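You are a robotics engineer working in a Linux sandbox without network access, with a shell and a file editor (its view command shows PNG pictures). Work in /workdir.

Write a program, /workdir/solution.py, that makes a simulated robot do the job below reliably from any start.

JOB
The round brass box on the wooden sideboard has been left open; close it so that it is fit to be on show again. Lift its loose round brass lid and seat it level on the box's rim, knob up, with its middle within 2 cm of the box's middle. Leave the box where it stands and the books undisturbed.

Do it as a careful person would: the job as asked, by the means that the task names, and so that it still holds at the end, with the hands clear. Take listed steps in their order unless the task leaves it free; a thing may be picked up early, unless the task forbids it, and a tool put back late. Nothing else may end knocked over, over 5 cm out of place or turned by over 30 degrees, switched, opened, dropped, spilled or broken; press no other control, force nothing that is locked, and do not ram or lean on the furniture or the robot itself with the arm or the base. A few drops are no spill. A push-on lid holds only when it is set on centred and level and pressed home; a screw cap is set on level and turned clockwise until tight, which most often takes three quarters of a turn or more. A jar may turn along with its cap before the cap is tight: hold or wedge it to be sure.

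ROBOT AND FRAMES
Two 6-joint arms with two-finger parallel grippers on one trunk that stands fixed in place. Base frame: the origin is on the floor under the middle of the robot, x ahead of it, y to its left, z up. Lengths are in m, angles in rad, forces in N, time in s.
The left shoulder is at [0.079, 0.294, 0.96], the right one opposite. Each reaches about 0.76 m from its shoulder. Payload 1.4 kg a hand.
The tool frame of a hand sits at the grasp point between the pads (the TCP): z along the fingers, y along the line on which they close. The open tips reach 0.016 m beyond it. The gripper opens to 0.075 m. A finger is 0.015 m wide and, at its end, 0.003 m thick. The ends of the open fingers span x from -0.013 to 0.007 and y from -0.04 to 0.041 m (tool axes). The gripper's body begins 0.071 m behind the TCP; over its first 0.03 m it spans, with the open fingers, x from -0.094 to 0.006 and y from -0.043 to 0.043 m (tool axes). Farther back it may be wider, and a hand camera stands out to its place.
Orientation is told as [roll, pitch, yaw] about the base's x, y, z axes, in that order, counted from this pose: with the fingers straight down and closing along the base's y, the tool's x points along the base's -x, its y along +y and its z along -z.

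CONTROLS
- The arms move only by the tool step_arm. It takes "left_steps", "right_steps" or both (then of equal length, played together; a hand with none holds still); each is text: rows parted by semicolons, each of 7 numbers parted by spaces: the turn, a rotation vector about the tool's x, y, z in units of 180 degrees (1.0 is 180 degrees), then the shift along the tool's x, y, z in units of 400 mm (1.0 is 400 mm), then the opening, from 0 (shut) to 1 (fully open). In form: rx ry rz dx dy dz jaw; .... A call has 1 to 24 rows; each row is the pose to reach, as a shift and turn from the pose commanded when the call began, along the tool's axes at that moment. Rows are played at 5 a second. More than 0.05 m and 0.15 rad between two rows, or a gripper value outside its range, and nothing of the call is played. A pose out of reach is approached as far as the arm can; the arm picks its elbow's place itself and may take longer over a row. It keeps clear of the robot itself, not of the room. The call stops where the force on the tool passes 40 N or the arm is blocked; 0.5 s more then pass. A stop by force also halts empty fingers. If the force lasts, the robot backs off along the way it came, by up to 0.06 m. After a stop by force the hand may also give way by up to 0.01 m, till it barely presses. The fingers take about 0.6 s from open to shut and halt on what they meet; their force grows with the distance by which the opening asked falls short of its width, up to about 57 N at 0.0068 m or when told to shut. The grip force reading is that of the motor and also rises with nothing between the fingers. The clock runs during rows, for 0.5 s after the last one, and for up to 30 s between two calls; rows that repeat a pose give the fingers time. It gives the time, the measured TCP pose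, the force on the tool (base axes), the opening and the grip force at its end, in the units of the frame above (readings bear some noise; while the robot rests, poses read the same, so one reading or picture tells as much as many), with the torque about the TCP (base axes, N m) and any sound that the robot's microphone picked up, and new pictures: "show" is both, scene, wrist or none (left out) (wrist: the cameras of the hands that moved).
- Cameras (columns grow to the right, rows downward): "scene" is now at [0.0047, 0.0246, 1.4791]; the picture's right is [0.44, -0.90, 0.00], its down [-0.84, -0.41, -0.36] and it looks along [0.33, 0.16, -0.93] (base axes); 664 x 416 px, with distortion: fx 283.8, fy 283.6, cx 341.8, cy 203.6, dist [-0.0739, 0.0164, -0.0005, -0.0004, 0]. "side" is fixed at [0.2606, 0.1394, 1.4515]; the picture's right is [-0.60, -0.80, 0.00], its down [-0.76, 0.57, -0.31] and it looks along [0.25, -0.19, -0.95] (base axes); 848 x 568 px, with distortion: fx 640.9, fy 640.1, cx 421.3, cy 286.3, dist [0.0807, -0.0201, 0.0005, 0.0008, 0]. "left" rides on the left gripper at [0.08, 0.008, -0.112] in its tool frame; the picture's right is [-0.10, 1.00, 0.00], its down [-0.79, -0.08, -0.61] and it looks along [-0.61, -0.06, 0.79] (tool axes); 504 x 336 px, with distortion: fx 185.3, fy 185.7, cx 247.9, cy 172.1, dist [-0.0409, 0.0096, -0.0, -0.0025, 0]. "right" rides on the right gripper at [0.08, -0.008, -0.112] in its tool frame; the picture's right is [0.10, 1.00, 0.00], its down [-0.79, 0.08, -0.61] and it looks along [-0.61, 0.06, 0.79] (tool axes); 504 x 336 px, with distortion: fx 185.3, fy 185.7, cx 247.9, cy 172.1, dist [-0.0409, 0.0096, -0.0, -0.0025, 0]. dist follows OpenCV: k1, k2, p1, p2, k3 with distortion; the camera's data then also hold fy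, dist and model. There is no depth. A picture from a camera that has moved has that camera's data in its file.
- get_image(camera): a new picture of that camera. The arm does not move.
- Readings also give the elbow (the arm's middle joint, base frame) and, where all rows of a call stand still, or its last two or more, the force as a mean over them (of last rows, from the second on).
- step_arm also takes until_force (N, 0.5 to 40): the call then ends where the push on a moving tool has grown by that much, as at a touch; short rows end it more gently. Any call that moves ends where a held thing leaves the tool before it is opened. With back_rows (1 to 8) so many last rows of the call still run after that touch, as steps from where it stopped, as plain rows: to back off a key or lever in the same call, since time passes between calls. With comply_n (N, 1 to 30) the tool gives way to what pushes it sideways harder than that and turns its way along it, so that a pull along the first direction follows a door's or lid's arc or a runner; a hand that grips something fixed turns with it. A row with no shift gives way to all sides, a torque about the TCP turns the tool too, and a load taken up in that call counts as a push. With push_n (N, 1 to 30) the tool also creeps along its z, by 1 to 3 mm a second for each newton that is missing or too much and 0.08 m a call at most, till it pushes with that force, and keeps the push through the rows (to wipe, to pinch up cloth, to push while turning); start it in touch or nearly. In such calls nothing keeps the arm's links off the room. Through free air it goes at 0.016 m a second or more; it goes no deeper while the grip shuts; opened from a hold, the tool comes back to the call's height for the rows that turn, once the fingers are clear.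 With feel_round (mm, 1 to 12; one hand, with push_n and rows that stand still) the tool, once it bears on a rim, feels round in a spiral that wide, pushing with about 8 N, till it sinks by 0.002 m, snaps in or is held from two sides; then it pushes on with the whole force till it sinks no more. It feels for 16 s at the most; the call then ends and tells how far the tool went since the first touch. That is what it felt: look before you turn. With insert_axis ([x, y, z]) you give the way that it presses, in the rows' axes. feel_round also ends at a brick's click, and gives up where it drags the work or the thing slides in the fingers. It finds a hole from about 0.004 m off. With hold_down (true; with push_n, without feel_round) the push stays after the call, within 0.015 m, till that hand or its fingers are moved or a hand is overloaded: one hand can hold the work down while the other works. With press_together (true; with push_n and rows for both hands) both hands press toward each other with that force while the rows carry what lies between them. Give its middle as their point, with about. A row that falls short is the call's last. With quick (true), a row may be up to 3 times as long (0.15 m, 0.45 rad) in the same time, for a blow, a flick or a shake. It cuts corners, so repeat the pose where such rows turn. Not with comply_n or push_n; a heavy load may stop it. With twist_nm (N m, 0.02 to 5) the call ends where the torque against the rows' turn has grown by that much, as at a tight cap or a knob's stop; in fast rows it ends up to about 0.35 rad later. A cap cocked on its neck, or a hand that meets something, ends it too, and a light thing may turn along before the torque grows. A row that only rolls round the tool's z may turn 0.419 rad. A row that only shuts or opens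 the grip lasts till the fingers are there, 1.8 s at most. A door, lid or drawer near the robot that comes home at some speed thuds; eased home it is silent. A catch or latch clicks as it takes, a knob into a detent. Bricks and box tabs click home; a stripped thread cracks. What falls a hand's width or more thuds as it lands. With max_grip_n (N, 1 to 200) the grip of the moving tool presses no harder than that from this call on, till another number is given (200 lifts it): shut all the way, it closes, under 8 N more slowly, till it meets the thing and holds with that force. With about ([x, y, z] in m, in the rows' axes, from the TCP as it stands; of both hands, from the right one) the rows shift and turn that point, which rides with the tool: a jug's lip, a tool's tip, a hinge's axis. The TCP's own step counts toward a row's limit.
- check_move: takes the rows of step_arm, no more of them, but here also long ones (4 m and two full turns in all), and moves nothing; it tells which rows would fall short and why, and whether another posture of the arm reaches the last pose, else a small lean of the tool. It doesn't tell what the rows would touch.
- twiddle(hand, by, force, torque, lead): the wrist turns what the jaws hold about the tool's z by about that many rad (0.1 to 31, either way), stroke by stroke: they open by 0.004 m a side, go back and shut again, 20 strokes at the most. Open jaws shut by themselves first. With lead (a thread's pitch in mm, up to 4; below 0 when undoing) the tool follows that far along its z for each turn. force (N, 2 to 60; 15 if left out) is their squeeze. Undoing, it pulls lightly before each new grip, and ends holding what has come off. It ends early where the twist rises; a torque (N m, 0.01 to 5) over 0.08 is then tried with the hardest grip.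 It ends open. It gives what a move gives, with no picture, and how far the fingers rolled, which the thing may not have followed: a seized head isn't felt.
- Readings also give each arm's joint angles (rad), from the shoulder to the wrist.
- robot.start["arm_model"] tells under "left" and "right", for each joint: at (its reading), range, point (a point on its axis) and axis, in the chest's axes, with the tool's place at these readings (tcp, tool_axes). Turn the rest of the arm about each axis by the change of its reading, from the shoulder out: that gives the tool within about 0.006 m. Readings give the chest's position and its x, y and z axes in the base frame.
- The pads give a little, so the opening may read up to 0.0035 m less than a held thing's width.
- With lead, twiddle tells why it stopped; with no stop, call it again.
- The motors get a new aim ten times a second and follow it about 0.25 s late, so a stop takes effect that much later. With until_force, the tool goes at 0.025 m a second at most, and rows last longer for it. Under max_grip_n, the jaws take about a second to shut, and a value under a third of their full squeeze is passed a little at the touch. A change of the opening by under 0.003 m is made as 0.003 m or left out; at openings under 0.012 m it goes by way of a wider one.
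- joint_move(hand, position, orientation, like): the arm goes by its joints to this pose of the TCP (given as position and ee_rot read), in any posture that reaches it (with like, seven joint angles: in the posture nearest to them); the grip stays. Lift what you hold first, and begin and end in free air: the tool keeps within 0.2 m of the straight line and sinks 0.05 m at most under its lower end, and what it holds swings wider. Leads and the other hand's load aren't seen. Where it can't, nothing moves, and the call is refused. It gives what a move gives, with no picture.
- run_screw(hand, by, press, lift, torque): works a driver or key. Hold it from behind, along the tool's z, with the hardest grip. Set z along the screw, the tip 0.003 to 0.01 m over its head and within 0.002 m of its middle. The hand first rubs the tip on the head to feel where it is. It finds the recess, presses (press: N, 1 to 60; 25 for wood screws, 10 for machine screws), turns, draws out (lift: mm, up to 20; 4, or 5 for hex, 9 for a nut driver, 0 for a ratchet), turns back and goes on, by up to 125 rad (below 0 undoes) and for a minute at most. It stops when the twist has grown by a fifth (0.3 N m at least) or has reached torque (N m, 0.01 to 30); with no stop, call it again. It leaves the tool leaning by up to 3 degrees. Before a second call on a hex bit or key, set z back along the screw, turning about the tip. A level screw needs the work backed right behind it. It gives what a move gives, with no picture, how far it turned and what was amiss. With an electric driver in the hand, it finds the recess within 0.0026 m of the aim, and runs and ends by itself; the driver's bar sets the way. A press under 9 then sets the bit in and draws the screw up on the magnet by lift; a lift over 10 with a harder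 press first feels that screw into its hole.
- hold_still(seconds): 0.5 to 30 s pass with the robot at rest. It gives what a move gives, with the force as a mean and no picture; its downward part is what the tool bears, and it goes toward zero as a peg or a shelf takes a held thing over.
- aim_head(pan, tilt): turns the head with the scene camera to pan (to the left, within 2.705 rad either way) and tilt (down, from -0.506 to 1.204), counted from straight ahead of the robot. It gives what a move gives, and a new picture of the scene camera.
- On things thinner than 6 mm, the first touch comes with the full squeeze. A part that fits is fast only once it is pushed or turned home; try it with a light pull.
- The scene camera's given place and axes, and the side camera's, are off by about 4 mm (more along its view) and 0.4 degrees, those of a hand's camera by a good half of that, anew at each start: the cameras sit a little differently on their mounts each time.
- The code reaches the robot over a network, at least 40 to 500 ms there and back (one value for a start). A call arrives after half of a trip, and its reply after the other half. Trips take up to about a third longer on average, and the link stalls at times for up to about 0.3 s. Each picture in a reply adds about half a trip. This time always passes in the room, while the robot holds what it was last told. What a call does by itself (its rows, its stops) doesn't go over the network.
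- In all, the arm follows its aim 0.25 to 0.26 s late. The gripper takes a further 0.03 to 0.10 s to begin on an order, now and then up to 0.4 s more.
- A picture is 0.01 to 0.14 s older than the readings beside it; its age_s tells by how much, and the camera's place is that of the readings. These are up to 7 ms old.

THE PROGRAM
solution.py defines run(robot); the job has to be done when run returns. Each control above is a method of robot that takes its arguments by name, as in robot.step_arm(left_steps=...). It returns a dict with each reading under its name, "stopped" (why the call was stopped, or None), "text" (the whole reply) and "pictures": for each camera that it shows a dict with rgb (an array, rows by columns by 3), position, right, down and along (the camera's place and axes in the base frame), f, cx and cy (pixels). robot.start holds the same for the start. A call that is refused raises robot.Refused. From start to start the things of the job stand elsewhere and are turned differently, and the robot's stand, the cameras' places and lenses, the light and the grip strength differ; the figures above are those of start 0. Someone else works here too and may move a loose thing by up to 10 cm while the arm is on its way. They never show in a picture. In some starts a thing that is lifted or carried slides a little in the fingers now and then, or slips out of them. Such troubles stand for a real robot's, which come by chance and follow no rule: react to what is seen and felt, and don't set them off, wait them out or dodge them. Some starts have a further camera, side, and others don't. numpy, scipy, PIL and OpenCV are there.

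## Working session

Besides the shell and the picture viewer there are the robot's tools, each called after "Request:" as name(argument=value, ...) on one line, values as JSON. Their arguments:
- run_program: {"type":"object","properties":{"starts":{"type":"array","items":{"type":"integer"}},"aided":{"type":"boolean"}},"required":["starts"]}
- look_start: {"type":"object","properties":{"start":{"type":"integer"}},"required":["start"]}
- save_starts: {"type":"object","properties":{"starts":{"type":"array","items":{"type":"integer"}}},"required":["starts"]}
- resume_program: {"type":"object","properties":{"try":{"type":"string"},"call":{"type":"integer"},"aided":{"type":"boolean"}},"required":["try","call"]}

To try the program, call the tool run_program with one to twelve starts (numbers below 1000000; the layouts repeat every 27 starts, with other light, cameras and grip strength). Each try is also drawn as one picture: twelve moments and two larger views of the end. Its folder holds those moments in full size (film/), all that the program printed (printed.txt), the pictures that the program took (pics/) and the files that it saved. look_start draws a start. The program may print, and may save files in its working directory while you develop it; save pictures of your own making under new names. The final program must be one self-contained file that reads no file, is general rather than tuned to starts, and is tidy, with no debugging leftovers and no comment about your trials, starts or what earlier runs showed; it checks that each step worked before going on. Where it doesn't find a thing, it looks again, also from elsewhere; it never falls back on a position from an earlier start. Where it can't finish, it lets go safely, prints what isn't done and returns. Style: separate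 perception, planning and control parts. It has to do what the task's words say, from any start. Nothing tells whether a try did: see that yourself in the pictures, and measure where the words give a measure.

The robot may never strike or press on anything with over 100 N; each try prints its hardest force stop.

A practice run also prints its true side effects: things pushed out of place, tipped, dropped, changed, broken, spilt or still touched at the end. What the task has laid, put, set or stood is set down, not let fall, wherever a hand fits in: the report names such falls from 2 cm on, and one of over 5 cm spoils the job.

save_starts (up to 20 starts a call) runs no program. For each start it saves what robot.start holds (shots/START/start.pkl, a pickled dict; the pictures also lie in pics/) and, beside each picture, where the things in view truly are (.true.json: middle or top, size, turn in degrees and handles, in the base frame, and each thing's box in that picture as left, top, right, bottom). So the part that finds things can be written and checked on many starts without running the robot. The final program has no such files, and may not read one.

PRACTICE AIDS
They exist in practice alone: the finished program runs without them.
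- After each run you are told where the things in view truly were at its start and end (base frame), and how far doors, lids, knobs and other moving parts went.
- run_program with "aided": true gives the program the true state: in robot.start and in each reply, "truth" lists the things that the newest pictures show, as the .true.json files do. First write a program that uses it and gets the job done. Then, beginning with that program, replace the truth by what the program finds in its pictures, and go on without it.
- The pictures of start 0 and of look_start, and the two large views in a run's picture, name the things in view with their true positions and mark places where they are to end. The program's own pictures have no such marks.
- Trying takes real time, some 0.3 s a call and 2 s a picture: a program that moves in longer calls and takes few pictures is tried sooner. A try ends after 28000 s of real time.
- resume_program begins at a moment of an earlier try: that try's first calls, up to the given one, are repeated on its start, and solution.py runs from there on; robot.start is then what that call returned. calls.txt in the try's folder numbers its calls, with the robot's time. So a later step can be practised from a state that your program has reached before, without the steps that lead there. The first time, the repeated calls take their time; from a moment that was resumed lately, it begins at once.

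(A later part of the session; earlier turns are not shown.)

```bash
cd /workdir; sed -n 1,560p solution.py
```

```text
"""Closes the round brass box on the sideboard with its loose lid.

The head camera finds the lid, the box and the books. A hand takes the lid by its knob,
leaning outward as far as the reach calls for, and centres it over the box with its own
camera. Where no single hand reaches both, the lid is first set down between the two arms.
"""
from dataclasses import dataclass, replace

import cv2
import numpy as np
from scipy.spatial.transform import Rotation

# ----------------------------------------------------------------------------- geometry

UP = np.array([0.0, 0.0, 1.0])
FINGERS_DOWN = np.diag([-1.0, 1.0, -1.0])


def unit(vectors):
    return vectors / np.linalg.norm(vectors, axis=-1, keepdims=True)


def turn(rotation_vector):
    return cv2.Rodrigues(np.asarray(rotation_vector, float))[0]


def turn_of(matrix):
    return Rotation.from_matrix(matrix).as_rotvec()


def turn_between(one, other):
    """The smallest rotation vector that takes one direction to the other."""
    cross = np.cross(one, other)
    return cross * np.arctan2(np.linalg.norm(cross), one @ other) / max(np.linalg.norm(cross), 1e-9)


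@dataclass(frozen=True)
class Frame:
    """Where a hand's TCP is and how it is turned."""
    position: np.ndarray
    rotation: np.ndarray

    def shifted(self, shift):
        return Frame(self.position + shift, self.rotation)

    def turned(self, rotation_vector, about):
        rotation = turn(rotation_vector)
        return Frame(about + rotation @ (self.position - about), rotation @ self.rotation)

    def drawn_back(self, back, up):
        return self.shifted(up * UP - back * self.rotation[:, 2])

    def toward(self, other, share):
        return Frame(self.position + share * (other.position - self.position),
                     self.rotation @ turn(share * turn_of(self.rotation.T @ other.rotation)))

    def place_of(self, point_in_tool):
        return self.position + self.rotation @ point_in_tool


def axis_of(pose):
    """A round thing's pose is [x, y, z of the middle of its foot, slope of its axis along x, along y]."""
    return unit(np.concatenate([pose[..., 3:], np.ones_like(pose[..., :1])], axis=-1))


def pose_of(foot, axis=UP):
    return np.r_[foot, axis[:2] / axis[2]]


def along_axis(pose, height):
    return pose[:3] + height * axis_of(pose)


def carried_along(pose, before, after):
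    """The pose of a thing that rides with a hand from one frame to another."""
    rotation = after.rotation @ before.rotation.T
    return pose_of(after.position + rotation @ (pose[:3] - before.position), rotation @ axis_of(pose))


def flat_distance(one, other):
    return np.linalg.norm(one[..., :2] - other[..., :2], axis=-1)


class Setback(Exception):
    """A step did not work; the job goes on from a fresh look."""


# ----------------------------------------------------------------------------- perception

TABLE_HEIGHT = 0.56
BOOKS_HEIGHT = 0.11
DISC_RADIUS = 0.085
PLUG_RADIUS = 0.072
PLUG_DEPTH = 0.005
KNOB_HEIGHT = 0.0333
KNOB_WIDTH = 0.020
RIM_HEIGHT = 0.045
BEAD_WIDTH = 0.0028
DARKER_OUTSIDE, DARK_LINE, BRIGHTER_OUTSIDE = -1, 0, 1
WALL_WEIGHT = 3.0
SHARP = 0.6            # px of blur for the finest edges
CELL = 0.004           # of a picture laid out on a level plane
TRUNK_SHADOW = 0.23    # nearer than this the trunk hides the sideboard from the head


@dataclass(frozen=True)
class Shape:
    """A turned brass thing, measured from the middle of its foot."""
    circles: tuple    # radius, height, look and weight of the circles that show on it
    wall: tuple       # radius, bottom and top of the cylinder whose two sides show against the background
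    solids: tuple     # the same of cylinders that hide what is behind them
    middle: float     # the height at which it looks most like a flat disc


LID = Shape(circles=((0.0702, 0.0143, DARK_LINE, 1.0),           # the bead
                     (0.0830, 0.0106, DARKER_OUTSIDE, 0.4),      # the edge's upper corner
                     (0.0830, 0.0050, DARKER_OUTSIDE, 0.6)),     # and its lower one
            wall=(0.0828, 0.005, 0.0106),
            solids=((PLUG_RADIUS, 0.0, PLUG_DEPTH), (0.083, PLUG_DEPTH, 0.0106),
                    (0.069, 0.0106, 0.014), (0.045, 0.014, 0.0165)),
            middle=0.012)
BOX = Shape(circles=((0.080, RIM_HEIGHT, DARKER_OUTSIDE, 1.0),   # the rim, outside
                     (0.077, RIM_HEIGHT, BRIGHTER_OUTSIDE, 0.6),  # and inside
                     (0.086, 0.012, DARKER_OUTSIDE, 0.7),        # the flange's edge
                     (0.080, 0.016, BRIGHTER_OUTSIDE, 0.6)),     # where the wall meets it
            wall=(0.080, 0.016, RIM_HEIGHT),
            solids=((0.0798, 0.0, RIM_HEIGHT),),
            middle=0.025)


def yellowness(colours):
    return colours[..., :2].min(axis=-1) - colours[..., 2]


class View:
    """A picture with the camera that took it."""

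    def __init__(self, picture):
        self.origin = np.array(picture["position"], float)
        u, _, vt = np.linalg.svd(np.array([picture["right"], picture["down"], picture["along"]]))
        self.axes = u @ vt
        self.focal = np.array([picture["f"], picture.get("fy", picture["f"])])
        self.centre = np.array([picture["cx"], picture["cy"]])
        self.dist = np.array(picture.get("dist", np.zeros(5)), float)
        self.rgb = np.asarray(picture["rgb"], np.float32)
        self.size = np.array(self.rgb.shape[1::-1])
        self._blurred = {}

    def blurred(self, blur):
        """The picture's brightness and yellowness."""
        if blur not in self._blurred:
            self._blurred[blur] = np.dstack([cv2.GaussianBlur(self.rgb[..., :2].mean(axis=2), (0, 0), blur),
                                             cv2.GaussianBlur(yellowness(self.rgb), (0, 0), max(blur, 1.0))])
        return self._blurred[blur]

    def project(self, points):
        local = (points - self.origin) @ self.axes.T
        depth = np.maximum(local[..., 2], 1e-3)
        x, y = np.clip(local[..., 0] / depth, -3, 3), np.clip(local[..., 1] / depth, -3, 3)
        k1, k2, p1, p2, k3 = self.dist
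        r2 = np.minimum(x * x + y * y, 3.5)
        gain = 1 + r2 * (k1 + r2 * (k2 + r2 * k3))
        return np.stack([x * gain + 2 * p1 * x * y + p2 * (r2 + 2 * x * x),
                         y * gain + p1 * (r2 + 2 * y * y) + 2 * p2 * x * y], -1) * self.focal + self.centre

    def inside(self, pixels, margin=0.0):
        return np.all((pixels >= margin) & (pixels <= self.size - 1 - margin), axis=-1)

    @staticmethod
    def sample(image, pixels):
        pixels = pixels.astype(np.float32)
        return cv2.remap(image, pixels[..., 0], pixels[..., 1], cv2.INTER_LINEAR, borderMode=cv2.BORDER_REPLICATE)


def axes_of(pose):
    axis = axis_of(pose)
    first = unit(np.cross([0.0, 1.0, 0.0], axis))
    return np.stack([first, np.cross(axis, first), axis], axis=-2)


def placed(points, pose):
    """Points given in a thing's own axes, with the thing at one pose or at each of many."""
    return pose[..., None, :3] + points @ axes_of(pose)


def circle_points(radius, height, angles):
    return np.stack(np.broadcast_arrays(radius * np.cos(angles), radius * np.sin(angles), height), axis=-1)


def hidden(view, points, shape, pose, margin=-0.0003):
    """Which points the shape hides from the camera."""
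    axis = axis_of(pose)
    start, ray = points - pose[:3], view.origin - points
    height, climb = start @ axis, ray @ axis
    flat_start, flat_ray = start - np.outer(height, axis), ray - np.outer(climb, axis)
    climb = np.where(np.abs(climb) < 1e-6, 1e-6, climb)
    nearest = -np.sum(flat_start * flat_ray, 1) / np.maximum(np.sum(flat_ray ** 2, 1), 1e-9)
    result = np.zeros(len(points), bool)
    for radius, bottom, top in shape.solids:
        ends = np.sort([(bottom - margin - height) / climb, (top + margin - height) / climb], axis=0)
        enter, leave = np.maximum(ends[0], 0), np.minimum(ends[1], 1)
        closest = flat_start + flat_ray * np.clip(nearest, enter, leave)[:, None]
        result |= (enter < leave) & (np.linalg.norm(closest, axis=1) < radius + margin)
    return result


def circle_marks(shape, count):
    """Points round a shape's circles: place, step to the next one, look and weight."""
    radius, height, look, weight = np.repeat(np.array(shape.circles), count, axis=0).T
    angles = np.arange(len(radius)) * 2 * np.pi / count
    steps = circle_points(radius * 2 * np.pi / count, 0.0, angles + np.pi / 2)
    return circle_points(radius, height, angles), steps, look, weight


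def wall_marks(shape, camera, count):
    """The same for the two lines along which a camera, placed in the shape's axes, grazes its wall."""
    radius, bottom, top = shape.wall
    side = np.repeat([1.0, -1.0], count)
    heights = bottom + (top - bottom) * np.tile(np.arange(count) + 0.5, 2) / count
    angles = np.arctan2(camera[1], camera[0]) + side * np.arccos(radius / max(np.hypot(*camera[:2]), radius))
    steps = np.outer(side, UP) * (top - bottom) / count
    look, weight = np.full(2 * count, DARKER_OUTSIDE), np.full(2 * count, WALL_WEIGHT)
    return circle_points(radius, heights, angles), steps, look, weight


class Outline:
    """The points on a shape's edges that a camera can see, with the shape at about a given pose."""

    def __init__(self, view, shape, pose, cover, count):
        camera = axes_of(pose) @ (view.origin - pose[:3])
        marks = circle_marks(shape, count), wall_marks(shape, camera, count // 20)
        points, steps, look, weight = map(np.concatenate, zip(*marks))
        places = placed(points, pose)
        seen = view.inside(view.project(places), 4) & ~hidden(view, places, shape, pose)
        if cover is not None:
            seen &= ~hidden(view, places, LID, cover, margin=0.0006)
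        self.view, self.points, self.look = view, points[seen], look[seen]
        self.neighbours = self.points + 0.1 * steps[seen]
        spacing = np.sqrt(np.linalg.norm(view.project(placed(self.neighbours, pose)) - self.pixels(pose), axis=1))
        self.weight = weight[seen] * spacing * len(spacing) / max(spacing.sum(), 1e-9)
        self.bead_width = BEAD_WIDTH * view.focal[0] / ((places[seen] - view.origin) @ view.axes[2])

    def pixels(self, pose):
        return self.view.project(placed(self.points, pose))

    def pixels_and_normals(self, pose):
        pixels = self.pixels(pose)
        tangents = self.view.project(placed(self.neighbours, pose)) - pixels
        return pixels, unit(tangents[..., ::-1] * [-1, 1] + 1e-9)

    def response(self, pixels, normals, blur):
        """How strongly these pixels show each point's kind of edge: in grey levels, and as a contrast."""
        image = self.view.blurred(blur)
        line = self.look == DARK_LINE
        gap = np.where(line, self.bead_width / 2 + 2 * blur, 1.3 * blur)

        def shades(offset):
            return np.moveaxis(self.view.sample(image, pixels + normals * offset[:, None]), -1, 0)

        (inner, inner_yellow), (outer, outer_yellow) = shades(-gap), shades(gap)
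        core = sum(shades(share * self.bead_width)[0] for share in (-1 / 3, 0, 1 / 3)) / 3
        darker = np.minimum(inner, outer)
        step = np.maximum(self.look * (outer - inner), 2 * self.look * (outer_yellow - inner_yellow) - 4)
        return (np.where(line, (inner + outer) / 2 - core, step),
                np.where(line, (darker - core) / (core + 30), step / (darker + 30)))

    def scores(self, poses, blur):
        contrast = self.response(*self.pixels_and_normals(poses), blur)[1]
        return np.tanh(np.maximum(contrast, -0.03) / 0.2) @ self.weight / max(self.weight.sum(), 5.0)

    def edges(self, pose, reach):
        """For each point the best edge across the circle within reach: its pixel, its normal and its worth."""
        pixels, normals = self.pixels_and_normals(pose)
        steps = np.arange(-reach, reach + 0.25, 0.5)[:, None]
        strength, contrast = self.response(pixels + normals * steps[..., None], normals, SHARP)
        before, at, after = strength[:-2], strength[1:-1], strength[2:]
        peaks = (at >= before) & (at > after) & (contrast[1:-1] > 0.05)
        best = np.argmax(peaks * at * np.exp(-0.5 * (steps[1:-1] / reach) ** 2), axis=0), np.arange(len(pixels))
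        offsets = steps[1:-1] + 0.25 * peaks * (after - before) / np.maximum(2 * at - before - after, 1e-6)
        worth = peaks * self.weight * np.clip(contrast[1:-1] / 0.25, 0, 1)
        return pixels + normals * offsets[best][:, None], normals, worth[best]


def fit(view, shape, pose, guess, spread, cover):
    """Draws a pose onto the picture's edges; also tells which share of the outline then lies on one."""
    stiffness = np.linalg.inv(spread.T @ spread)
    nudges = 1e-5 * np.vstack([np.zeros(5), np.eye(5)])
    for reach in (5, 3, 2, 2):
        outline = Outline(view, shape, pose, cover, 96)
        if len(outline.points) < 20:
            return pose, 0.0
        edges, normals, worth = outline.edges(pose, reach)
        for tolerance in (reach / 2, reach / 3, reach / 4):
            misses = np.sum((outline.pixels(pose + nudges) - edges) * normals, axis=-1)
            slope = (misses[1:] - misses[0]) / 1e-5
            weight = worth / (1 + (misses[0] / tolerance) ** 2) ** 2
            pose = pose - np.linalg.solve((slope * weight) @ slope.T + stiffness,
                                          slope @ (weight * misses[0]) + stiffness @ (pose - guess))
    return pose, np.average((np.abs(misses[0]) < 0.9) & (worth > 0), weights=outline.weight)


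def spread_of(flat, upright, slope, pivot=0.0):
    """The ways in which a pose may be off, a row each: it shifts, and it leans about a point at some height."""
    spread = np.diag([flat, flat, upright, slope, slope])
    spread[[3, 4], [0, 1]] = -pivot * slope
    return spread


def locate(view, shape, guess, spread, cover=None):
    """The pose near a guess at which a shape best matches the picture, and its share of matched outline."""
    def strain(poses):
        return np.sum(((poses - guess) @ np.linalg.inv(spread)) ** 2, axis=-1)

    random = np.random.default_rng(0)
    outline = Outline(view, shape, guess, cover, 40)
    if len(outline.points) < 8:
        return guess, 0.0
    poses = guess[None]
    for share, blur in ((1.0, 3.0), (0.4, 2.0), (0.2, 1.4), (0.1, 1.0)):
        poses = np.repeat(poses, 1600 // len(poses), axis=0) + share * random.standard_normal((1600, 5)) @ spread
        poses = poses[np.argsort(0.003 * strain(poses) - outline.scores(poses, blur))[:40]]
    return max((fit(view, shape, pose, guess, spread, cover) for pose in (guess, *poses[[0, 3, 12]])),
               key=lambda match: match[1] - 0.003 * strain(match[0]))


def from_above(view, height):
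    """The picture laid out on a level plane in front of the robot: places and their colours."""
    x, y = np.meshgrid(np.arange(0.12, 1.0, CELL), np.arange(-0.6, 0.7, CELL), indexing="ij")
    places = np.stack([x, y, np.full_like(x, height)], -1)
    pixels = view.project(places)
    return places, view.sample(view.rgb, pixels) * view.inside(pixels)[..., None]


def ring_mean(image, inner, outer):
    steps = np.arange(-round(outer / CELL), round(outer / CELL) + 1) * CELL
    radius = np.hypot(*np.meshgrid(steps, steps))
    kernel = ((radius >= inner) & (radius <= outer)).astype(np.float32)
    return cv2.filter2D(image, -1, kernel / kernel.sum())


def brass_discs(view, height, count=4):
    """Middles of the patches that look most like a brass disc of the right size, best first."""
    places, colours = from_above(view, height)
    yellow = np.clip(yellowness(colours), 0, None).astype(np.float32)
    score = ring_mean(yellow, 0.0, DISC_RADIUS - 0.005) - ring_mean(yellow, DISC_RADIUS + 0.005, DISC_RADIUS + 0.03)
    peaks = (score == cv2.dilate(score, np.ones((15, 15)))) & (score > 0.4 * score.max())
    return places[peaks][np.argsort(-score[peaks])[:count]]


def find_books(view, lid, box):
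    """Flat places near the lid that are taken by pale things: the books, and the wall behind."""
    places, colours = from_above(view, TABLE_HEIGHT + BOOKS_HEIGHT / 2)
    colours = cv2.GaussianBlur(colours, (0, 0), 1)
    from_lid, from_box = (np.linalg.norm(places[..., :2] - pose[:2], axis=2) for pose in (lid, box))
    darkest = colours.min(axis=2)
    white = np.median(colours[darkest > np.percentile(darkest, 88)], axis=0)
    colours = colours * white.min() / white
    wood = np.median(darkest[np.abs(np.minimum(from_lid, from_box) - 0.15) < 0.04])
    pale = (colours.min(axis=2) - 2 * np.ptp(colours, axis=2) > 1.1 * wood) & (darkest > 1.25 * wood)
    pale &= (from_lid < 0.45) & (places[..., 0] > TRUNK_SHADOW)
    pale = cv2.morphologyEx(pale.astype(np.uint8), cv2.MORPH_OPEN, np.ones((3, 3)))
    pale = cv2.morphologyEx(pale, cv2.MORPH_CLOSE, cv2.getStructuringElement(cv2.MORPH_ELLIPSE, (15, 15)))
    _, labels, stats, _ = cv2.connectedComponentsWithStats(pale)
    large = (pale > 0) & (stats[labels, cv2.CC_STAT_AREA] * CELL ** 2 > 0.004)
    return places[::2, ::2, :2][large[::2, ::2]]


def overlaps(lid, box):
    return flat_distance(lid, box) < 2 * DISC_RADIUS - 0.005


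def leaning_on(box, place):
    """The pose of a lid that rests on the box's rim and on the sideboard, its middle above a place."""
    slope = RIM_HEIGHT / max(flat_distance(place, box), DISC_RADIUS)
    return np.r_[place[:2], box[2] + 0.8 * DISC_RADIUS * slope, slope * unit(place[:2] - box[:2])]


def search(view, known_box):
    """The likeliest lid and box in a wide view. A box that was seen before may be under the lid by now."""
    def matches(shape, guesses, spread, least):
        found = (locate(view, shape, guess, spread) for guess in guesses)
        return [(pose, match) for pose, match in found if match > least]

    def level_at(shape, height):
        return [pose_of(middle - shape.middle * UP) for middle in brass_discs(view, height + shape.middle)]

    on_rim = level_at(LID, TABLE_HEIGHT + RIM_HEIGHT)
    leaning = [leaning_on(known_box, pose) for pose in on_rim if known_box is not None and overlaps(pose, known_box)]
    lids = matches(LID, level_at(LID, TABLE_HEIGHT) + on_rim + leaning, spread_of(0.008, 0.005, 0.05), 0.55)
    boxes = matches(BOX, level_at(BOX, TABLE_HEIGHT), spread_of(0.008, 0.002, 0.01), 0.45)
    pairs = [(one + other, lid, box) for lid, one in lids for box, other in boxes if not overlaps(lid, box)]
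    if known_box is not None:
        pairs += [(match + 0.5, lid, known_box) for lid, match in lids if overlaps(lid, known_box)]
    return max(pairs, key=lambda pair: pair[0])[1:] if pairs else None


def best_match(matches, least):
    pose, match = max(matches, key=lambda match: match[1])
    return pose if match > least else None


def around(pose, step):
    """A pose and its six neighbours."""
    return pose + step * np.vstack([np.zeros(5), np.eye(5)[:3], -np.eye(5)[:3]])


def find_near(view, shape, guess):
    """A thing in a hand's picture from above, when the arm's readings may still be off by some centimetres."""
    spread = spread_of(0.014, 0.014, 0.08)
    pose = best_match((locate(view, shape, start, spread) for start in around(guess, 0.022)), 0.5)
    return None if pose is None else locate(view, shape, pose, spread_of(0.004, 0.004, 0.04))[0]


def find_under(view, box, lid):
    """The box under its lid. Little of it shows, so its height and lean are kept about as they were seen before."""
    return best_match([locate(view, BOX, box, spread_of(0.008, 0.002, 0.006), lid)], 0.45)


def track_lid(view, guess):
    """The lid where it is expected, unless it matches clearly better a little way off."""
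    near = locate(view, LID, guess, spread_of(0.004, 0.004, 0.05, KNOB_HEIGHT))
    pose, match = locate(view, LID, guess, spread_of(0.012, 0.012, 0.12, KNOB_HEIGHT))
    return best_match((near, (pose, match - 0.1)), 0.4)


def track_held(view, guess):
    """The lid in the fingers. It may pivot there, but its knob cannot slide far without leaving them."""
    pose = best_match([locate(view, LID, guess, spread_of(0.004, 0.004, 0.08, KNOB_HEIGHT))], 0.4)
    if pose is None or np.linalg.norm(along_axis(pose, KNOB_HEIGHT) - along_axis(guess, KNOB_HEIGHT)) > 0.012:
        return None
    return pose


def track_box(view, guess, lid):
    """The box under the carried lid. Its flange can pass for its rim, so a match at an unlikely height counts less."""
    found = (locate(view, BOX, start, spread_of(0.012, 0.006, 0.02), lid) for start in around(guess, 0.008))
    return best_match(((pose, match - 30 * max(abs(pose[2] - guess[2]) - 0.008, 0)) for pose, match in found), 0.4)


def seat_of(box, depth=PLUG_DEPTH):
    """The pose of a level lid with its plug so deep in the box."""
    return pose_of(along_axis(box, RIM_HEIGHT - depth), axis_of(box))


def overhang(lid, ground):
    """How far the low side of a slanting lid's plug hangs below its middle."""
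    return PLUG_RADIUS * np.linalg.norm(np.cross(axis_of(lid), axis_of(ground)))


def heights_above(lid, target):
    """How far the lowest and the highest point of the plug's edge are above a target."""
    middle = (lid[:3] - target[:3]) @ axis_of(target)
    return middle - overhang(lid, target), middle + overhang(lid, target)


def off_centre(lid, target):
    return np.linalg.norm(np.cross(lid[:3] - target[:3], axis_of(target)))


def drops_in(lid, box):
    """Whether a lid that has touched down is in the box, or is in with one side and will follow with the other."""
    low, high = heights_above(lid, seat_of(box))
    return low < 0.55 * PLUG_DEPTH and (high < 0.55 * PLUG_DEPTH or off_centre(lid, box) < 0.003)


def sits_home(lid, box):
    """Whether the plug is in the box all round. One that rides on the rim is up by its depth on that side."""
    low, high = heights_above(lid, seat_of(box))
    return off_centre(lid, box) < 0.007 and high < 0.4 * PLUG_DEPTH and high - low < 0.7 * PLUG_DEPTH
# ----------------------------------------------------------------------------- planning

CAMERA_IN_TOOL = np.array([0.08, 0.0, -0.112])
CAMERA_RADIUS = 0.022
STRAIGHTEST_ELBOW = 0.52                      # rad of bend; a straighter arm gains little and follows badly
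SPARE_REACH = 0.008
MOST_LACK = 0.030                             # of reach: what a slant and a closer look may still make up
LEANS = np.radians(np.arange(30, 68, 2))      # of the fingers from straight down, away from the shoulder
STEEP_LEANS = np.radians([24, 18, 12, 6, 0])
MOST_LEAN_ON_TABLE = np.radians(58)           # beyond this the hand's camera would meet the sideboard
MOST_SLANT = np.radians(10)                   # of the carried lid, to make up for lean that the hold lacks
SWINGS = np.radians([0, 10, -10, 20, -20, 30, -30, 40, -40, 50, -50, 60, -60])
RELAY_COST = np.radians(13)                   # costs are counted in lean: that of a second pick,
LACK_COST = np.radians(1000)                  # and that of each m of reach that is lacking
CLEARANCE = 0.022                             # under the carried lid
OVERHEAD = BOOKS_HEIGHT + 0.05                # above the sideboard, for an empty hand on its way


class Chain:
    """An arm's kinematics, from the robot's own model of it."""

    def __init__(self, start, side):
        model = start["arm_model"][side]
        chest, origin = np.array(start["chest axes"]).T, np.array(start["chest position"])
        self.used = [index for index, axis in enumerate(model["axis"]) if any(axis)]
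        self.zero = np.array(model["at"])[self.used]
        self.lowest, self.highest = np.array(model["range"])[self.used].T
        self.lowest[2] = STRAIGHTEST_ELBOW
        self.points = np.array(model["point"])[self.used] @ chest.T + origin
        self.axes = unit(np.array(model["axis"])[self.used] @ chest.T)
        self.tool = Frame(chest @ model["tcp"] + origin,
                          Rotation.from_matrix(chest @ np.array(model["tool_axes"]).T).as_matrix())

    def forward(self, joints):
        """The tool's frame, and a point on each joint's axis and its direction."""
        link, points, axes = Frame(np.zeros(3), np.eye(3)), [], []
        for point, axis, angle in zip(self.points, self.axes, joints - self.zero):
            points.append(link.place_of(point))
            axes.append(link.rotation @ axis)
            link = link.turned(axes[-1] * angle, points[-1])
        tool = Frame(link.place_of(self.tool.position), link.rotation @ self.tool.rotation)
        return tool, np.array(points), np.array(axes)

    def inverse(self, frame, joints):
        """The joints that come nearest to a frame, and by how much they miss it."""
        for _ in range(40):
            tool, points, axes = self.forward(joints)
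            miss = np.r_[frame.position - tool.position, 0.3 * turn_of(frame.rotation @ tool.rotation.T)]
            slope = np.vstack([np.cross(axes, tool.position - points).T, 0.3 * axes.T])
            for _ in range(2):
                step = np.linalg.solve(slope.T @ slope + 1e-6 * np.eye(6), slope.T @ miss)
                slope[:, (joints <= self.lowest) & (step < 0) | (joints >= self.highest) & (step > 0)] = 0
            if np.abs(step).max() < 1e-4:
                break
            joints = np.clip(joints + step * min(1, 0.3 / np.abs(step).max()), self.lowest, self.highest)
        return joints, np.linalg.norm(miss)

    def raised(self, joints, rise):
        """The joints after the shoulder alone has raised the tool."""
        tool, points, axes = self.forward(joints)
        return joints + np.eye(6)[1] * rise / np.cross(axes[1], tool.position - points[1])[2]

    def above(self, frame, rise):
        return self.forward(self.raised(self.inverse(frame, self.zero)[0], rise))[0]

    def sinking(self, joints, drop):
        """The tool's frames before and after the shoulder alone has lowered it."""
        return self.forward(joints)[0], self.forward(self.raised(joints, -drop))[0]

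    def outward(self, place):
        return unit((place - self.points[0]) * [1, 1, 0])

    def facing(self, place, lean, swing=0.0):
        """The turn of a hand that leans toward a place, swung aside from the arm's own plane."""
        x, y, _ = self.outward(place)
        return turn((np.arctan2(y, x) + swing) * UP) @ turn([0, -lean, 0]) @ FINGERS_DOWN

    def lack(self, frame, spare=0.0):
        """By how much the arm is too short for a frame; infinite if something other than its length is in the way."""
        joints, miss = self.inverse(frame.shifted(spare * self.outward(frame.position)), self.zero)
        if miss < 2e-4:
            return 0.0
        return miss if joints[2] <= self.lowest[2] else np.inf


@dataclass(frozen=True)
class Scene:
    """Where the things are. Each arm has its own, since each arm's readings are off in their own way."""
    lid: np.ndarray
    box: np.ndarray
    books: np.ndarray
```

```bash
cd /workdir; sed -n 561,1136p solution.py
```

```text
    def shifted(self, shift):
        return Scene(self.lid + shift, self.box + shift, self.books + shift[:2])

    def with_lid(self, lid):
        return replace(self, lid=lid)

    def from_books(self, place):
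        return flat_distance(self.books, place).min(initial=1.0)

    def ground_under(self, lid):
        """The pose of a thing that stands flat on the sideboard there."""
        return self.box if overlaps(lid, self.box) else lid


@dataclass(frozen=True)
class Hold:
    """How a hand stands to the lid while it has the knob."""
    lean: float
    swing: float = 0.0
    lack: float = 0.0

    @property
    def cost(self):
        return self.lean + LACK_COST * self.lack + abs(self.swing) / 5

    @property
    def knob_in_tool(self):
        """Midway across the pads; the farther the hand has to lean, the nearer to their tips."""
        return np.array([-0.003, 0.0, np.interp(np.degrees(self.lean), [44, 54], [0.004, 0.009])])

    def frame(self, chain, lid):
        knob = along_axis(lid, KNOB_HEIGHT)
        rotation = turn(turn_between(UP, axis_of(lid))) @ chain.facing(knob, self.lean, self.swing)
        return Frame(knob - rotation @ self.knob_in_tool, rotation)


@dataclass(frozen=True)
class Move:
    """One carry of the lid by one hand: onto the box, or to a spot on the sideboard."""
    side: str
    take: Hold
    leave: Hold
    spot: np.ndarray = None

    @property
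    def cost(self):
        return self.leave.cost + self.take.cost - self.take.lean + 2 * (self.leave.lean - self.take.lean)


def mouth_of(box):
    """The lid's pose as its plug dips into the box."""
    return seat_of(box, 0.0015)


def camera_height(hand, ground):
    """How far the hand's camera is from touching the sideboard."""
    return hand.position[2] - ground[2] + (hand.rotation @ CAMERA_IN_TOOL) @ axis_of(ground) - CAMERA_RADIUS


def camera_is_clear(frame, scene, ground):
    for hand in (frame, frame.drawn_back(0.03, 0.02)):
        camera, height = hand.place_of(CAMERA_IN_TOOL), camera_height(hand, ground)
        if height < 0.003 or height < BOOKS_HEIGHT and scene.from_books(camera) < CAMERA_RADIUS + 0.02:
            return False
        if height < RIM_HEIGHT + 0.005 and flat_distance(camera, scene.box) < DISC_RADIUS + CAMERA_RADIUS + 0.01:
            return False
    return True


def find_hold(chain, scene, lid, lean, spare=SPARE_REACH):
    """A hold at this lean that is about within reach, swung aside no more than keeps the camera clear."""
    for swing in SWINGS:
        frame = Hold(lean, swing).frame(chain, lid)
        if camera_is_clear(frame, scene, scene.ground_under(lid)):
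            lack = chain.lack(frame, spare)
            return Hold(lean, swing, lack) if lack < MOST_LACK else None
    return None


def find_holds(chain, scene, lid, leans=LEANS):
    return list(filter(None, (find_hold(chain, scene, lid, lean) for lean in leans)))


def cheapest(options):
    return min(filter(None, options), key=lambda option: option.cost, default=None)


def free_spots(scene):
    """Places for the lid, the roomiest first. Whatever lies between things that stand on the sideboard is sideboard."""
    angles = np.linspace(0, 2 * np.pi, 24)
    feet = [pose[:2] + circle_points(radius, 0.0, angles)[:, :2]
            for pose, radius in ((scene.box, DISC_RADIUS), (scene.lid, 0.04))]
    top = cv2.convexHull(np.vstack(feet + [scene.books]).astype(np.float32))
    steps = np.arange(-0.3, 0.3, 0.01)
    spots = []
    for place in scene.lid[:2] + np.stack(np.meshgrid(steps, steps), -1).reshape(-1, 2):
        room = min(cv2.pointPolygonTest(top, tuple(place), True),
                   flat_distance(place, scene.box) - 2 * DISC_RADIUS, scene.from_books(place) - DISC_RADIUS - 0.01)
        if room > 0.012:
            spots.append((room, np.r_[place, scene.ground_under(scene.lid)[2:]]))
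    return [spot for _, spot in sorted(spots, key=lambda item: -item[0])]


def relay_move(side, chains, scenes, seater, lean):
    """A carry to a spot from which the seating arm can take the lid at the lean it needs."""
    chain, scene = chains[side], scenes[side]
    take = cheapest(find_holds(chain, scene, scene.lid) or find_holds(chain, scene, scene.lid, STEEP_LEANS)[:1])
    for spot in free_spots(scene) if take else ():
        for_seater = spot + scenes[seater].box - scene.box
        onward = find_hold(chains[seater], scenes[seater], for_seater, min(lean, MOST_LEAN_ON_TABLE), 2 * SPARE_REACH)
        leave = onward and not onward.lack and find_hold(chain, scene, spot, take.lean)
        if leave and not leave.lack:
            return Move(side, take, leave, spot)
    return None


def plan_move(chains, scenes):
    """The next carry: straight onto the box if one hand can do that well, else first to where the other can."""
    leaves = {side: find_holds(chain, scenes[side], mouth_of(scenes[side].box)) for side, chain in chains.items()}
    able = [side for side in chains if leaves[side]]
    if not able:
        return None
    direct = cheapest(Move(side, take, leave) for side in able
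                      for take in find_holds(chains[side], scenes[side], scenes[side].lid)
                      for leave in leaves[side] if 0 <= leave.lean - take.lean < MOST_SLANT)
    seater = min(able, key=lambda side: cheapest(leaves[side]).cost)
    best = cheapest(leaves[seater])
    if direct and direct.take.lack < SPARE_REACH / 2 and direct.cost < max(best.cost + RELAY_COST, np.radians(51)):
        return direct
    return cheapest(relay_move(side, chains, scenes, seater, best.lean) for side in chains) or direct


def landing_frame(chain, hand, lid, target, ground, swing):
    """The frame in which the lid, as it is held, first touches down on a target: as level as the reach allows."""
    axis = axis_of(target)
    level = hand.turned(turn_between(axis_of(lid), axis), lid[:3]).shifted(target[:3] - lid[:3])
    sideways = turn(swing * UP) @ np.cross(UP, chain.outward(target[:3]))
    level = level.turned(axis * (turn_between(level.rotation[:, 1], sideways) @ axis), target[:3])
    frames = (level.turned(slant * sideways, target[:3]).shifted(PLUG_RADIUS * abs(np.sin(slant)) * axis)
              for slant in sorted(np.linspace(-MOST_SLANT, MOST_SLANT, 41), key=abs))
    frame = min((frame for frame in frames if camera_height(frame, ground) > 0), key=chain.lack, default=None)
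    if frame is None or chain.lack(frame) > MOST_LACK:
        raise Setback("the lid cannot be brought there as it is held")
    return frame


def carry_path(hand, lid, hover, box):
    """Low across the sideboard, but above the rim wherever the lid or the hand's camera is near the box."""
    path = []
    for share in np.linspace(0, 1, 12):
        frame = hand.toward(hover, share)
        pose = carried_along(lid, hand, frame)
        gap = min(flat_distance(pose, box) - DISC_RADIUS,
                  flat_distance(frame.place_of(CAMERA_IN_TOOL), box) - CAMERA_RADIUS) - DISC_RADIUS
        lowest = box[2] + overhang(pose, box) + np.interp(gap, [0.03, 0.08], [RIM_HEIGHT + CLEARANCE, 0.0])
        path.append(frame.shifted(max(lowest - pose[2], 0) * UP))
    return *path, hover


def lookout(chain, pose):
    """A frame from which a hand's camera has all of a thing in view, below the fingertips."""
    place = pose[:3] + 0.02 * UP
    lean = np.radians(np.interp(flat_distance(place, chain.points[0]), [0.35, 0.6], [10, 38]))
    return Frame(place, chain.facing(place, lean)).drawn_back(0.18, 0.0)


def overhead(frame, scene):
    """The same frame, raised if need be to pass above the books."""
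    return frame.shifted(max(scene.box[2] + OVERHEAD - frame.position[2], 0) * UP)


# ----------------------------------------------------------------------------- control

DEAD_BAND = np.array([4, 15, 8, 6.5, 6, 6]) * 1e-3       # rad that a moving joint trails its aim, by friction
GIVE = np.array([0.024, 0.024, 0.024, 0.17, 0.17, 0.17])  # rad that a joint yields to the lid, for each m of lever
READY_OPENING = 0.7
MOST_ROWS = 24
SETTLING_ROWS = 6                                         # after a move the hand goes on swaying for a while


def steps_between(one, other, shift, angle):
    return int(1 + max(np.linalg.norm(other.position - one.position) / shift,
                       np.linalg.norm(turn_of(one.rotation.T @ other.rotation)) / angle))


def row_text(origin, frame, opening):
    """A row of step_arm that leads from the pose last commanded to a frame."""
    to_tool = origin.rotation.T
    row = np.r_[turn_of(to_tool @ frame.rotation) / np.pi, to_tool @ (frame.position - origin.position) / 0.4, opening]
    return " ".join(f"{value:.6f}" for value in row)


class Arm:
    """Moves one hand. The joints are soft and stick, so each is aimed past its goal by as much as it will trail."""

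    def __init__(self, robot, side):
        self.robot, self.side = robot, side
        self.chain = Chain(robot.start, side)
        self.opening = 1.0
        self.loaded = False
        self.parked = False
        self.droop, self.band = np.zeros(6), DEAD_BAND
        self._read(robot.start)
        self._set_aim(self.frame)

    def _read(self, reply):
        turned = Rotation.from_euler("xyz", reply[f"{self.side}_ee_rot"]).as_matrix()
        self.frame = Frame(np.array(reply[f"{self.side}_position"]), turned @ FINGERS_DOWN)
        self.joints = np.array(reply[f"{self.side}_joint angles"])[self.chain.used]
        self.width = reply[f"{self.side}_grip_width"]

    def _set_aim(self, frame):
        self.aim, self.aim_joints = frame, self.chain.inverse(frame, self.joints)[0]

    def _sag(self, joints):
        tool, points, axes = self.chain.forward(joints)
        return self.loaded * GIVE * np.cross(axes, tool.position - points)[:, 2]

    def _in_short_steps(self, aims):
        """Steps that fit into a row each, and that slow the elbow as it straightens."""
        steps = [self.aim_joints]
        for aim in aims:
            elbow_step = np.interp(min(aim[2], steps[-1][2]), [0.5, 1.5], [0.03, 0.15])
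            count = max(steps_between(self.chain.forward(steps[-1])[0], self.chain.forward(aim)[0], 0.035, 0.11),
                        int(1 + abs(aim[2] - steps[-1][2]) / elbow_step))
            steps += list(np.linspace(steps[-1], aim, count + 1)[1:])
        return steps[1:]

    def _play(self, aims):
        """Sends the joints' aims as rows of step_arm."""
        aims = self._in_short_steps(aims)
        for first in range(0, len(aims), MOST_ROWS):
            batch = aims[first:first + MOST_ROWS]
            frames = [self.chain.forward(joints)[0] for joints in batch]
            text = ";".join(row_text(self.aim, frame, self.opening) for frame in frames)
            reply = self.robot.step_arm(**{f"{self.side}_steps": text})
            self._read(reply)
            self.parked = False
            self.aim, self.aim_joints = frames[-1], batch[-1]
            trouble = reply["stopped"] or next((key for key in reply if "out of reach" in key), None)
            if trouble:
                self._read(self.robot.hold_still(seconds=2))
                self._set_aim(self.frame)
                raise Setback(f"{self.side} arm: {trouble}")

    def _follow(self, path, in_free_air=True):
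        """Takes the joints along a path, and learns from where they stop how far they trail."""
        start = joints = self.joints
        slack = self.aim_joints - joints - self.droop - self._sag(joints)
        pull = np.clip(slack / self.band, -1, 1)
        aims = []
        for goal in path:
            pull = np.clip(pull + 3 * (goal - joints) / self.band, -1, 1)
            aims.append(goal + self.droop + self._sag(goal) + pull * self.band)
            joints = goal
        self._play(aims + aims[-1:] * SETTLING_ROWS)
        if in_free_air:
            driven = (np.abs(pull) > 0.99) & ((path[-1] - start) * pull > 0.003)
            short = np.clip(path[-1] - self.joints, -0.012, 0.012) * driven
            self.droop = self.droop + 0.2 * short
            self.band = np.clip(self.band + 0.2 * short * pull, 0.4 * DEAD_BAND, 2 * DEAD_BAND)

    def glide(self, *frames, step=0.012):
        """Straight lines from frame to frame."""
        path, here = [self.joints], self.frame
        for frame in frames:
            count = steps_between(here, frame, step, 0.07)
            for share in np.arange(1, count + 1) / count:
                path.append(self.chain.inverse(here.toward(frame, share), path[-1])[0])
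            here = frame
        self._follow(path[1:])

    def nudge(self, frame):
        """Closes a gap of a few mm across the fingers with base and wrist, which stick least."""
        across = frame.rotation[:, :2].T
        for _ in range(3):
            gap = across @ (frame.position - self.frame.position)
            if np.linalg.norm(gap) < 0.0015:
                break
            tool, points, axes = self.chain.forward(self.joints)
            goal = self.joints.copy()
            goal[[0, 3]] += np.linalg.solve(across @ np.cross(axes, tool.position - points)[[0, 3]].T, gap)
            self._follow([goal])

    def travel(self, frame, scene):
        """Takes the empty hand to a frame, above everything on the sideboard."""
        if self.parked:
            goal = self.chain.inverse(overhead(frame, scene), self.chain.zero)[0]
            count = int(2 + np.abs(goal - self.joints).sum() / 0.12)
            self._follow(list(np.linspace(self.joints, goal, count + 1)[1:]))
        self.glide(overhead(self.frame, scene), overhead(frame, scene), frame, step=0.025)

    def set_down(self, drop):
        """Sinks by the shoulder alone, which keeps the way down exact, until the load rests on something."""
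        start, top, depth = self.joints, self.frame.position[2], 0.0
        for deeper in drop + 0.005 * np.arange(8):
            height = self.frame.position[2]
            depths, depth = np.linspace(depth, deeper, int(2 + abs(deeper - depth) / 0.003))[1:], deeper
            self._follow([self.chain.raised(start, -step) for step in depths], in_free_air=False)
            if height - self.frame.position[2] < 0.0015 and self.frame.position[2] > top - depth + 0.008:
                return
        raise Setback("the lid met nothing to rest on")

    def grip(self):
        self.opening = 0.0
        self._play([self.aim_joints] * 3)
        self.loaded = self.has_knob()

    def has_knob(self):
        return abs(self.width - KNOB_WIDTH) < 0.005

    def release(self):
        """Takes the strain off the joints, so that the hand stays where it is, and opens."""
        self.loaded = False
        slack = self.joints + self.droop
        self._play([slack] * 2)
        self.opening = READY_OPENING
        self._play([slack] * 3)

    def park(self):
        """Stands the hand upright, high and out of the head's view of the sideboard."""
        shoulder = self.chain.points[0]
        place = np.array([shoulder[0] + 0.25, shoulder[1] * 1.15, 0.86])
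        frame = Frame(place, self.chain.facing(place, 0.0))
        like = np.insert(self.chain.inverse(frame, self.chain.zero)[0], 2, 0.0)
        angles = Rotation.from_matrix(frame.rotation @ FINGERS_DOWN).as_euler("xyz")
        reply = self.robot.joint_move(hand=self.side, position=place.tolist(), orientation=angles.tolist(),
                                      like=like.tolist())
        self._read(reply)
        self._set_aim(self.frame if reply["stopped"] else frame)
        self.parked = not reply["stopped"]

    def look(self):
        return View(self.robot.get_image(camera=self.side)["pictures"][self.side])


# ----------------------------------------------------------------------------- the job

HEAD_AIMS = ((0.15, 1.05), (0.45, 1.2), (-0.2, 1.1), (0.15, 0.8))
MOST_ROUNDS = 12


def needed(finding, complaint):
    if finding is None:
        raise Setback(complaint)
    return finding


class Carrier:
    """What one hand does with the lid, guided by its own camera."""

    def __init__(self, arm):
        self.arm, self.chain = arm, arm.chain
        self.scene = None
        self.bias = np.zeros(5)    # by how much this hand sees things elsewhere than the head does
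        self.taken_at = None
        self.seen_from = None

    def adopt(self, scene):
        self.scene = scene.shifted(self.bias)

    def correct(self, shift):
        self.scene, self.bias = self.scene.shifted(shift), self.bias + shift

    def look_down_on(self, pose):
        self.arm.travel(lookout(self.chain, pose), self.scene)
        return self.arm.look()

    def inspect(self):
        """Sees for itself where box and lid are. Tells whether the box is closed."""
        view = self.look_down_on(self.scene.box)
        if overlaps(self.scene.lid, self.scene.box):
            lid = needed(find_near(view, LID, self.scene.lid), "the lid is not on the box")
            if not self.bias.any():
                self.correct(lid - self.scene.lid)
            box = needed(find_under(view, self.scene.box, lid), "the box is not under the lid")
        else:
            box = needed(find_near(view, BOX, self.scene.box), "the box is not where it was seen")
            self.correct(box - self.scene.box)
            view = self.look_down_on(self.scene.lid)
            lid = needed(find_near(view, LID, self.scene.lid), "the lid is not where it was seen")
        self.scene = Scene(lid, box, self.scene.books)
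        return sits_home(lid, box)

    def aim_at_knob(self, hold):
        """The frame for gripping, by a fresh look."""
        lid = track_lid(self.arm.look(), self.scene.lid)
        if lid is None or flat_distance(lid, self.scene.lid) > 0.025:
            raise Setback("the lid has moved")
        self.scene = self.scene.with_lid(lid)
        return hold.frame(self.chain, lid)

    def take(self, hold):
        """Closes in on the knob, looking again on the way, and grips it."""
        self.arm.opening = READY_OPENING
        self.arm.travel(hold.frame(self.chain, self.scene.lid).drawn_back(0.025, 0.06), self.scene)
        self.arm.glide(self.aim_at_knob(hold).drawn_back(0.025, 0.015), step=0.008)
        frame = self.aim_at_knob(hold)
        for leeway in (0.0025, 0.004, 0.005, 0.005):
            self.arm.glide(frame, step=0.008)
            frame = self.aim_at_knob(hold)
            gap = (frame.position - self.arm.frame.position) @ frame.rotation
            if abs(gap[2]) < leeway and np.linalg.norm(gap[:2]) < leeway + 0.0035:
                break
        else:
            raise Setback("the fingers do not get to the knob")
        self.arm.nudge(frame)
        self.taken_at = self.seen_from = self.arm.frame
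        self.arm.grip()
        if not self.arm.loaded:
            raise Setback("the fingers missed the knob")

    def watch_lid(self):
        """Sees how the lid hangs in the fingers now."""
        view = self.arm.look()
        expected = carried_along(self.scene.lid, self.seen_from, self.arm.frame)
        lid = needed(track_held(view, expected) if self.arm.has_knob() else None, "the lid has slipped")
        self.scene, self.seen_from = self.scene.with_lid(lid), self.arm.frame
        return view

    def hover_frame(self, target, hold, height):
        """The frame from which sinking by the shoulder brings the lid to a target."""
        ground = self.scene.ground_under(target)
        landing = landing_frame(self.chain, self.seen_from, self.scene.lid, target, ground, hold.swing)
        return self.chain.above(landing, height)

    def carry(self, target, hold):
        self.arm.glide(self.arm.frame.shifted(CLEARANCE * UP))
        self.watch_lid()
        hover = self.hover_frame(target, hold, CLEARANCE)
        self.arm.glide(*carry_path(self.arm.frame, self.scene.lid, hover, self.scene.box))

    def put_aside(self, spot, hold):
        self.carry(spot, hold)
        self.watch_lid()
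        self.arm.set_down(min(heights_above(self.scene.lid, spot)))
        self.let_go()

    def watch_box(self):
        """Sees the lid in the fingers and the box under it in one picture, if need be from a little higher up."""
        for _ in range(3):
            view = self.watch_lid()
            box = track_box(view, self.scene.box, self.scene.lid)
            if box is not None:
                return box
            self.arm.glide(self.arm.frame.shifted(0.008 * UP))
        raise Setback("the box is not under the lid")

    def centre(self, hold):
        """Corrects by sight until sinking will bring the lid into the box. Tells where it sees the box from there."""
        box = self.watch_box()
        for leeway in np.linspace(0.0013, 0.0037, 9):
            self.arm.glide(self.hover_frame(mouth_of(box), hold, 0.012), step=0.005)
            box = self.watch_box()
            gap = min(heights_above(self.scene.lid, mouth_of(box)))
            entering = carried_along(self.scene.lid, *self.chain.sinking(self.arm.joints, gap))
            if off_centre(entering, box) < leeway:
                return box
        raise Setback("the lid does not come over the box's middle")

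    def is_seen_to_miss(self, box):
        """Whether the lid has come down on the rim. A picture that doesn't tell leaves that to the last inspection."""
        try:
            view = self.watch_lid()
        except Setback:
            return False
        box = find_under(view, box, self.scene.lid)
        return box is not None and not drops_in(self.scene.lid, box)

    def seat(self, hold):
        self.carry(mouth_of(self.scene.box), hold)
        for _ in range(3):
            box = self.centre(hold)
            self.arm.set_down(min(heights_above(self.scene.lid, mouth_of(box))) + PLUG_DEPTH)
            if not self.is_seen_to_miss(box):
                break
        self.scene = self.scene.with_lid(seat_of(self.scene.box))
        self.let_go()

    def let_go(self):
        self.arm.release()
        self.arm.glide(self.arm.frame.drawn_back(0.012, 0.012), self.arm.frame.drawn_back(0.025, 0.08))

    def put_back(self):
        lifted = self.arm.frame.shifted(CLEARANCE * UP)
        rise = max(lifted.position[2] - self.taken_at.position[2], CLEARANCE)
        self.arm.glide(lifted, self.taken_at.shifted(rise * UP), self.chain.above(self.taken_at, CLEARANCE))
        self.arm.set_down(CLEARANCE)

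    def withdraw(self):
        """Parks the hand, whatever it was doing. A lid that it still holds goes back where it was taken."""
        if self.arm.parked:
            return
        if self.arm.loaded and self.arm.has_knob():
            self.put_back()
        if self.arm.opening < READY_OPENING:
            self.let_go()
        if self.scene:
            self.arm.glide(overhead(self.arm.frame, self.scene), step=0.025)
        self.arm.park()


class Job:
    def __init__(self, robot):
        self.robot = robot
        self.hands = {side: Carrier(Arm(robot, side)) for side in ("left", "right")}
        self.box = None

    def withdraw(self, but=None):
        for side, hand in self.hands.items():
            if side != but:
                hand.withdraw()

    def wide_views(self):
        """Pictures of the sideboard: by the head, turned this way and that, then by each of the other cameras."""
        for pan, tilt in HEAD_AIMS:
            yield View(self.robot.aim_head(pan=pan, tilt=tilt)["pictures"]["scene"])
        for camera in ("side", "left", "right"):
            if camera in self.robot.start["pictures"]:
                yield View(self.robot.get_image(camera=camera)["pictures"][camera])

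    def survey(self):
        """Finds lid, box and books, the hands out of the way."""
        self.withdraw()
        for view in self.wide_views():
            found = search(view, self.box)
            if found:
                lid, self.box = found
                return Scene(lid, self.box, find_books(view, lid, self.box))
        raise Setback("the lid or the box is not to be seen")

    def plan(self):
        return plan_move({side: hand.chain for side, hand in self.hands.items()},
                         {side: hand.scene for side, hand in self.hands.items()})

    def work_a_round(self):
        """Looks, plans and carries the lid once. Tells whether the box is closed then."""
        scene = self.survey()
        for hand in self.hands.values():
            hand.adopt(scene)
        unseen = list(self.hands)
        move = self.plan()
        while unseen and (move is None or move.side in unseen):
            side = unseen.pop(unseen.index(move.side) if move else 0)
            self.withdraw(but=side)
            if self.hands[side].inspect():
                return True
            move = self.plan()
        hand = self.hands[needed(move, "no hand can both take the lid and bring it to the box").side]
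        self.withdraw(but=move.side)
        hand.take(move.take)
        if move.spot is not None:
            hand.put_aside(move.spot, move.leave)
            return False
        hand.seat(move.leave)
        return hand.inspect()

    def attempt(self, step):
        try:
            return step()
        except (Setback, self.robot.Refused) as trouble:
            print(f"Setback: {trouble}.")
            return False

    def run(self):
        closed = any(self.attempt(self.work_a_round) for _ in range(MOST_ROUNDS))
        self.attempt(self.withdraw)
        return closed


def run(robot):
    if Job(robot).run():
        print("The box is closed.")
    else:
        print("Not done: the lid is not seated on the box.")
```

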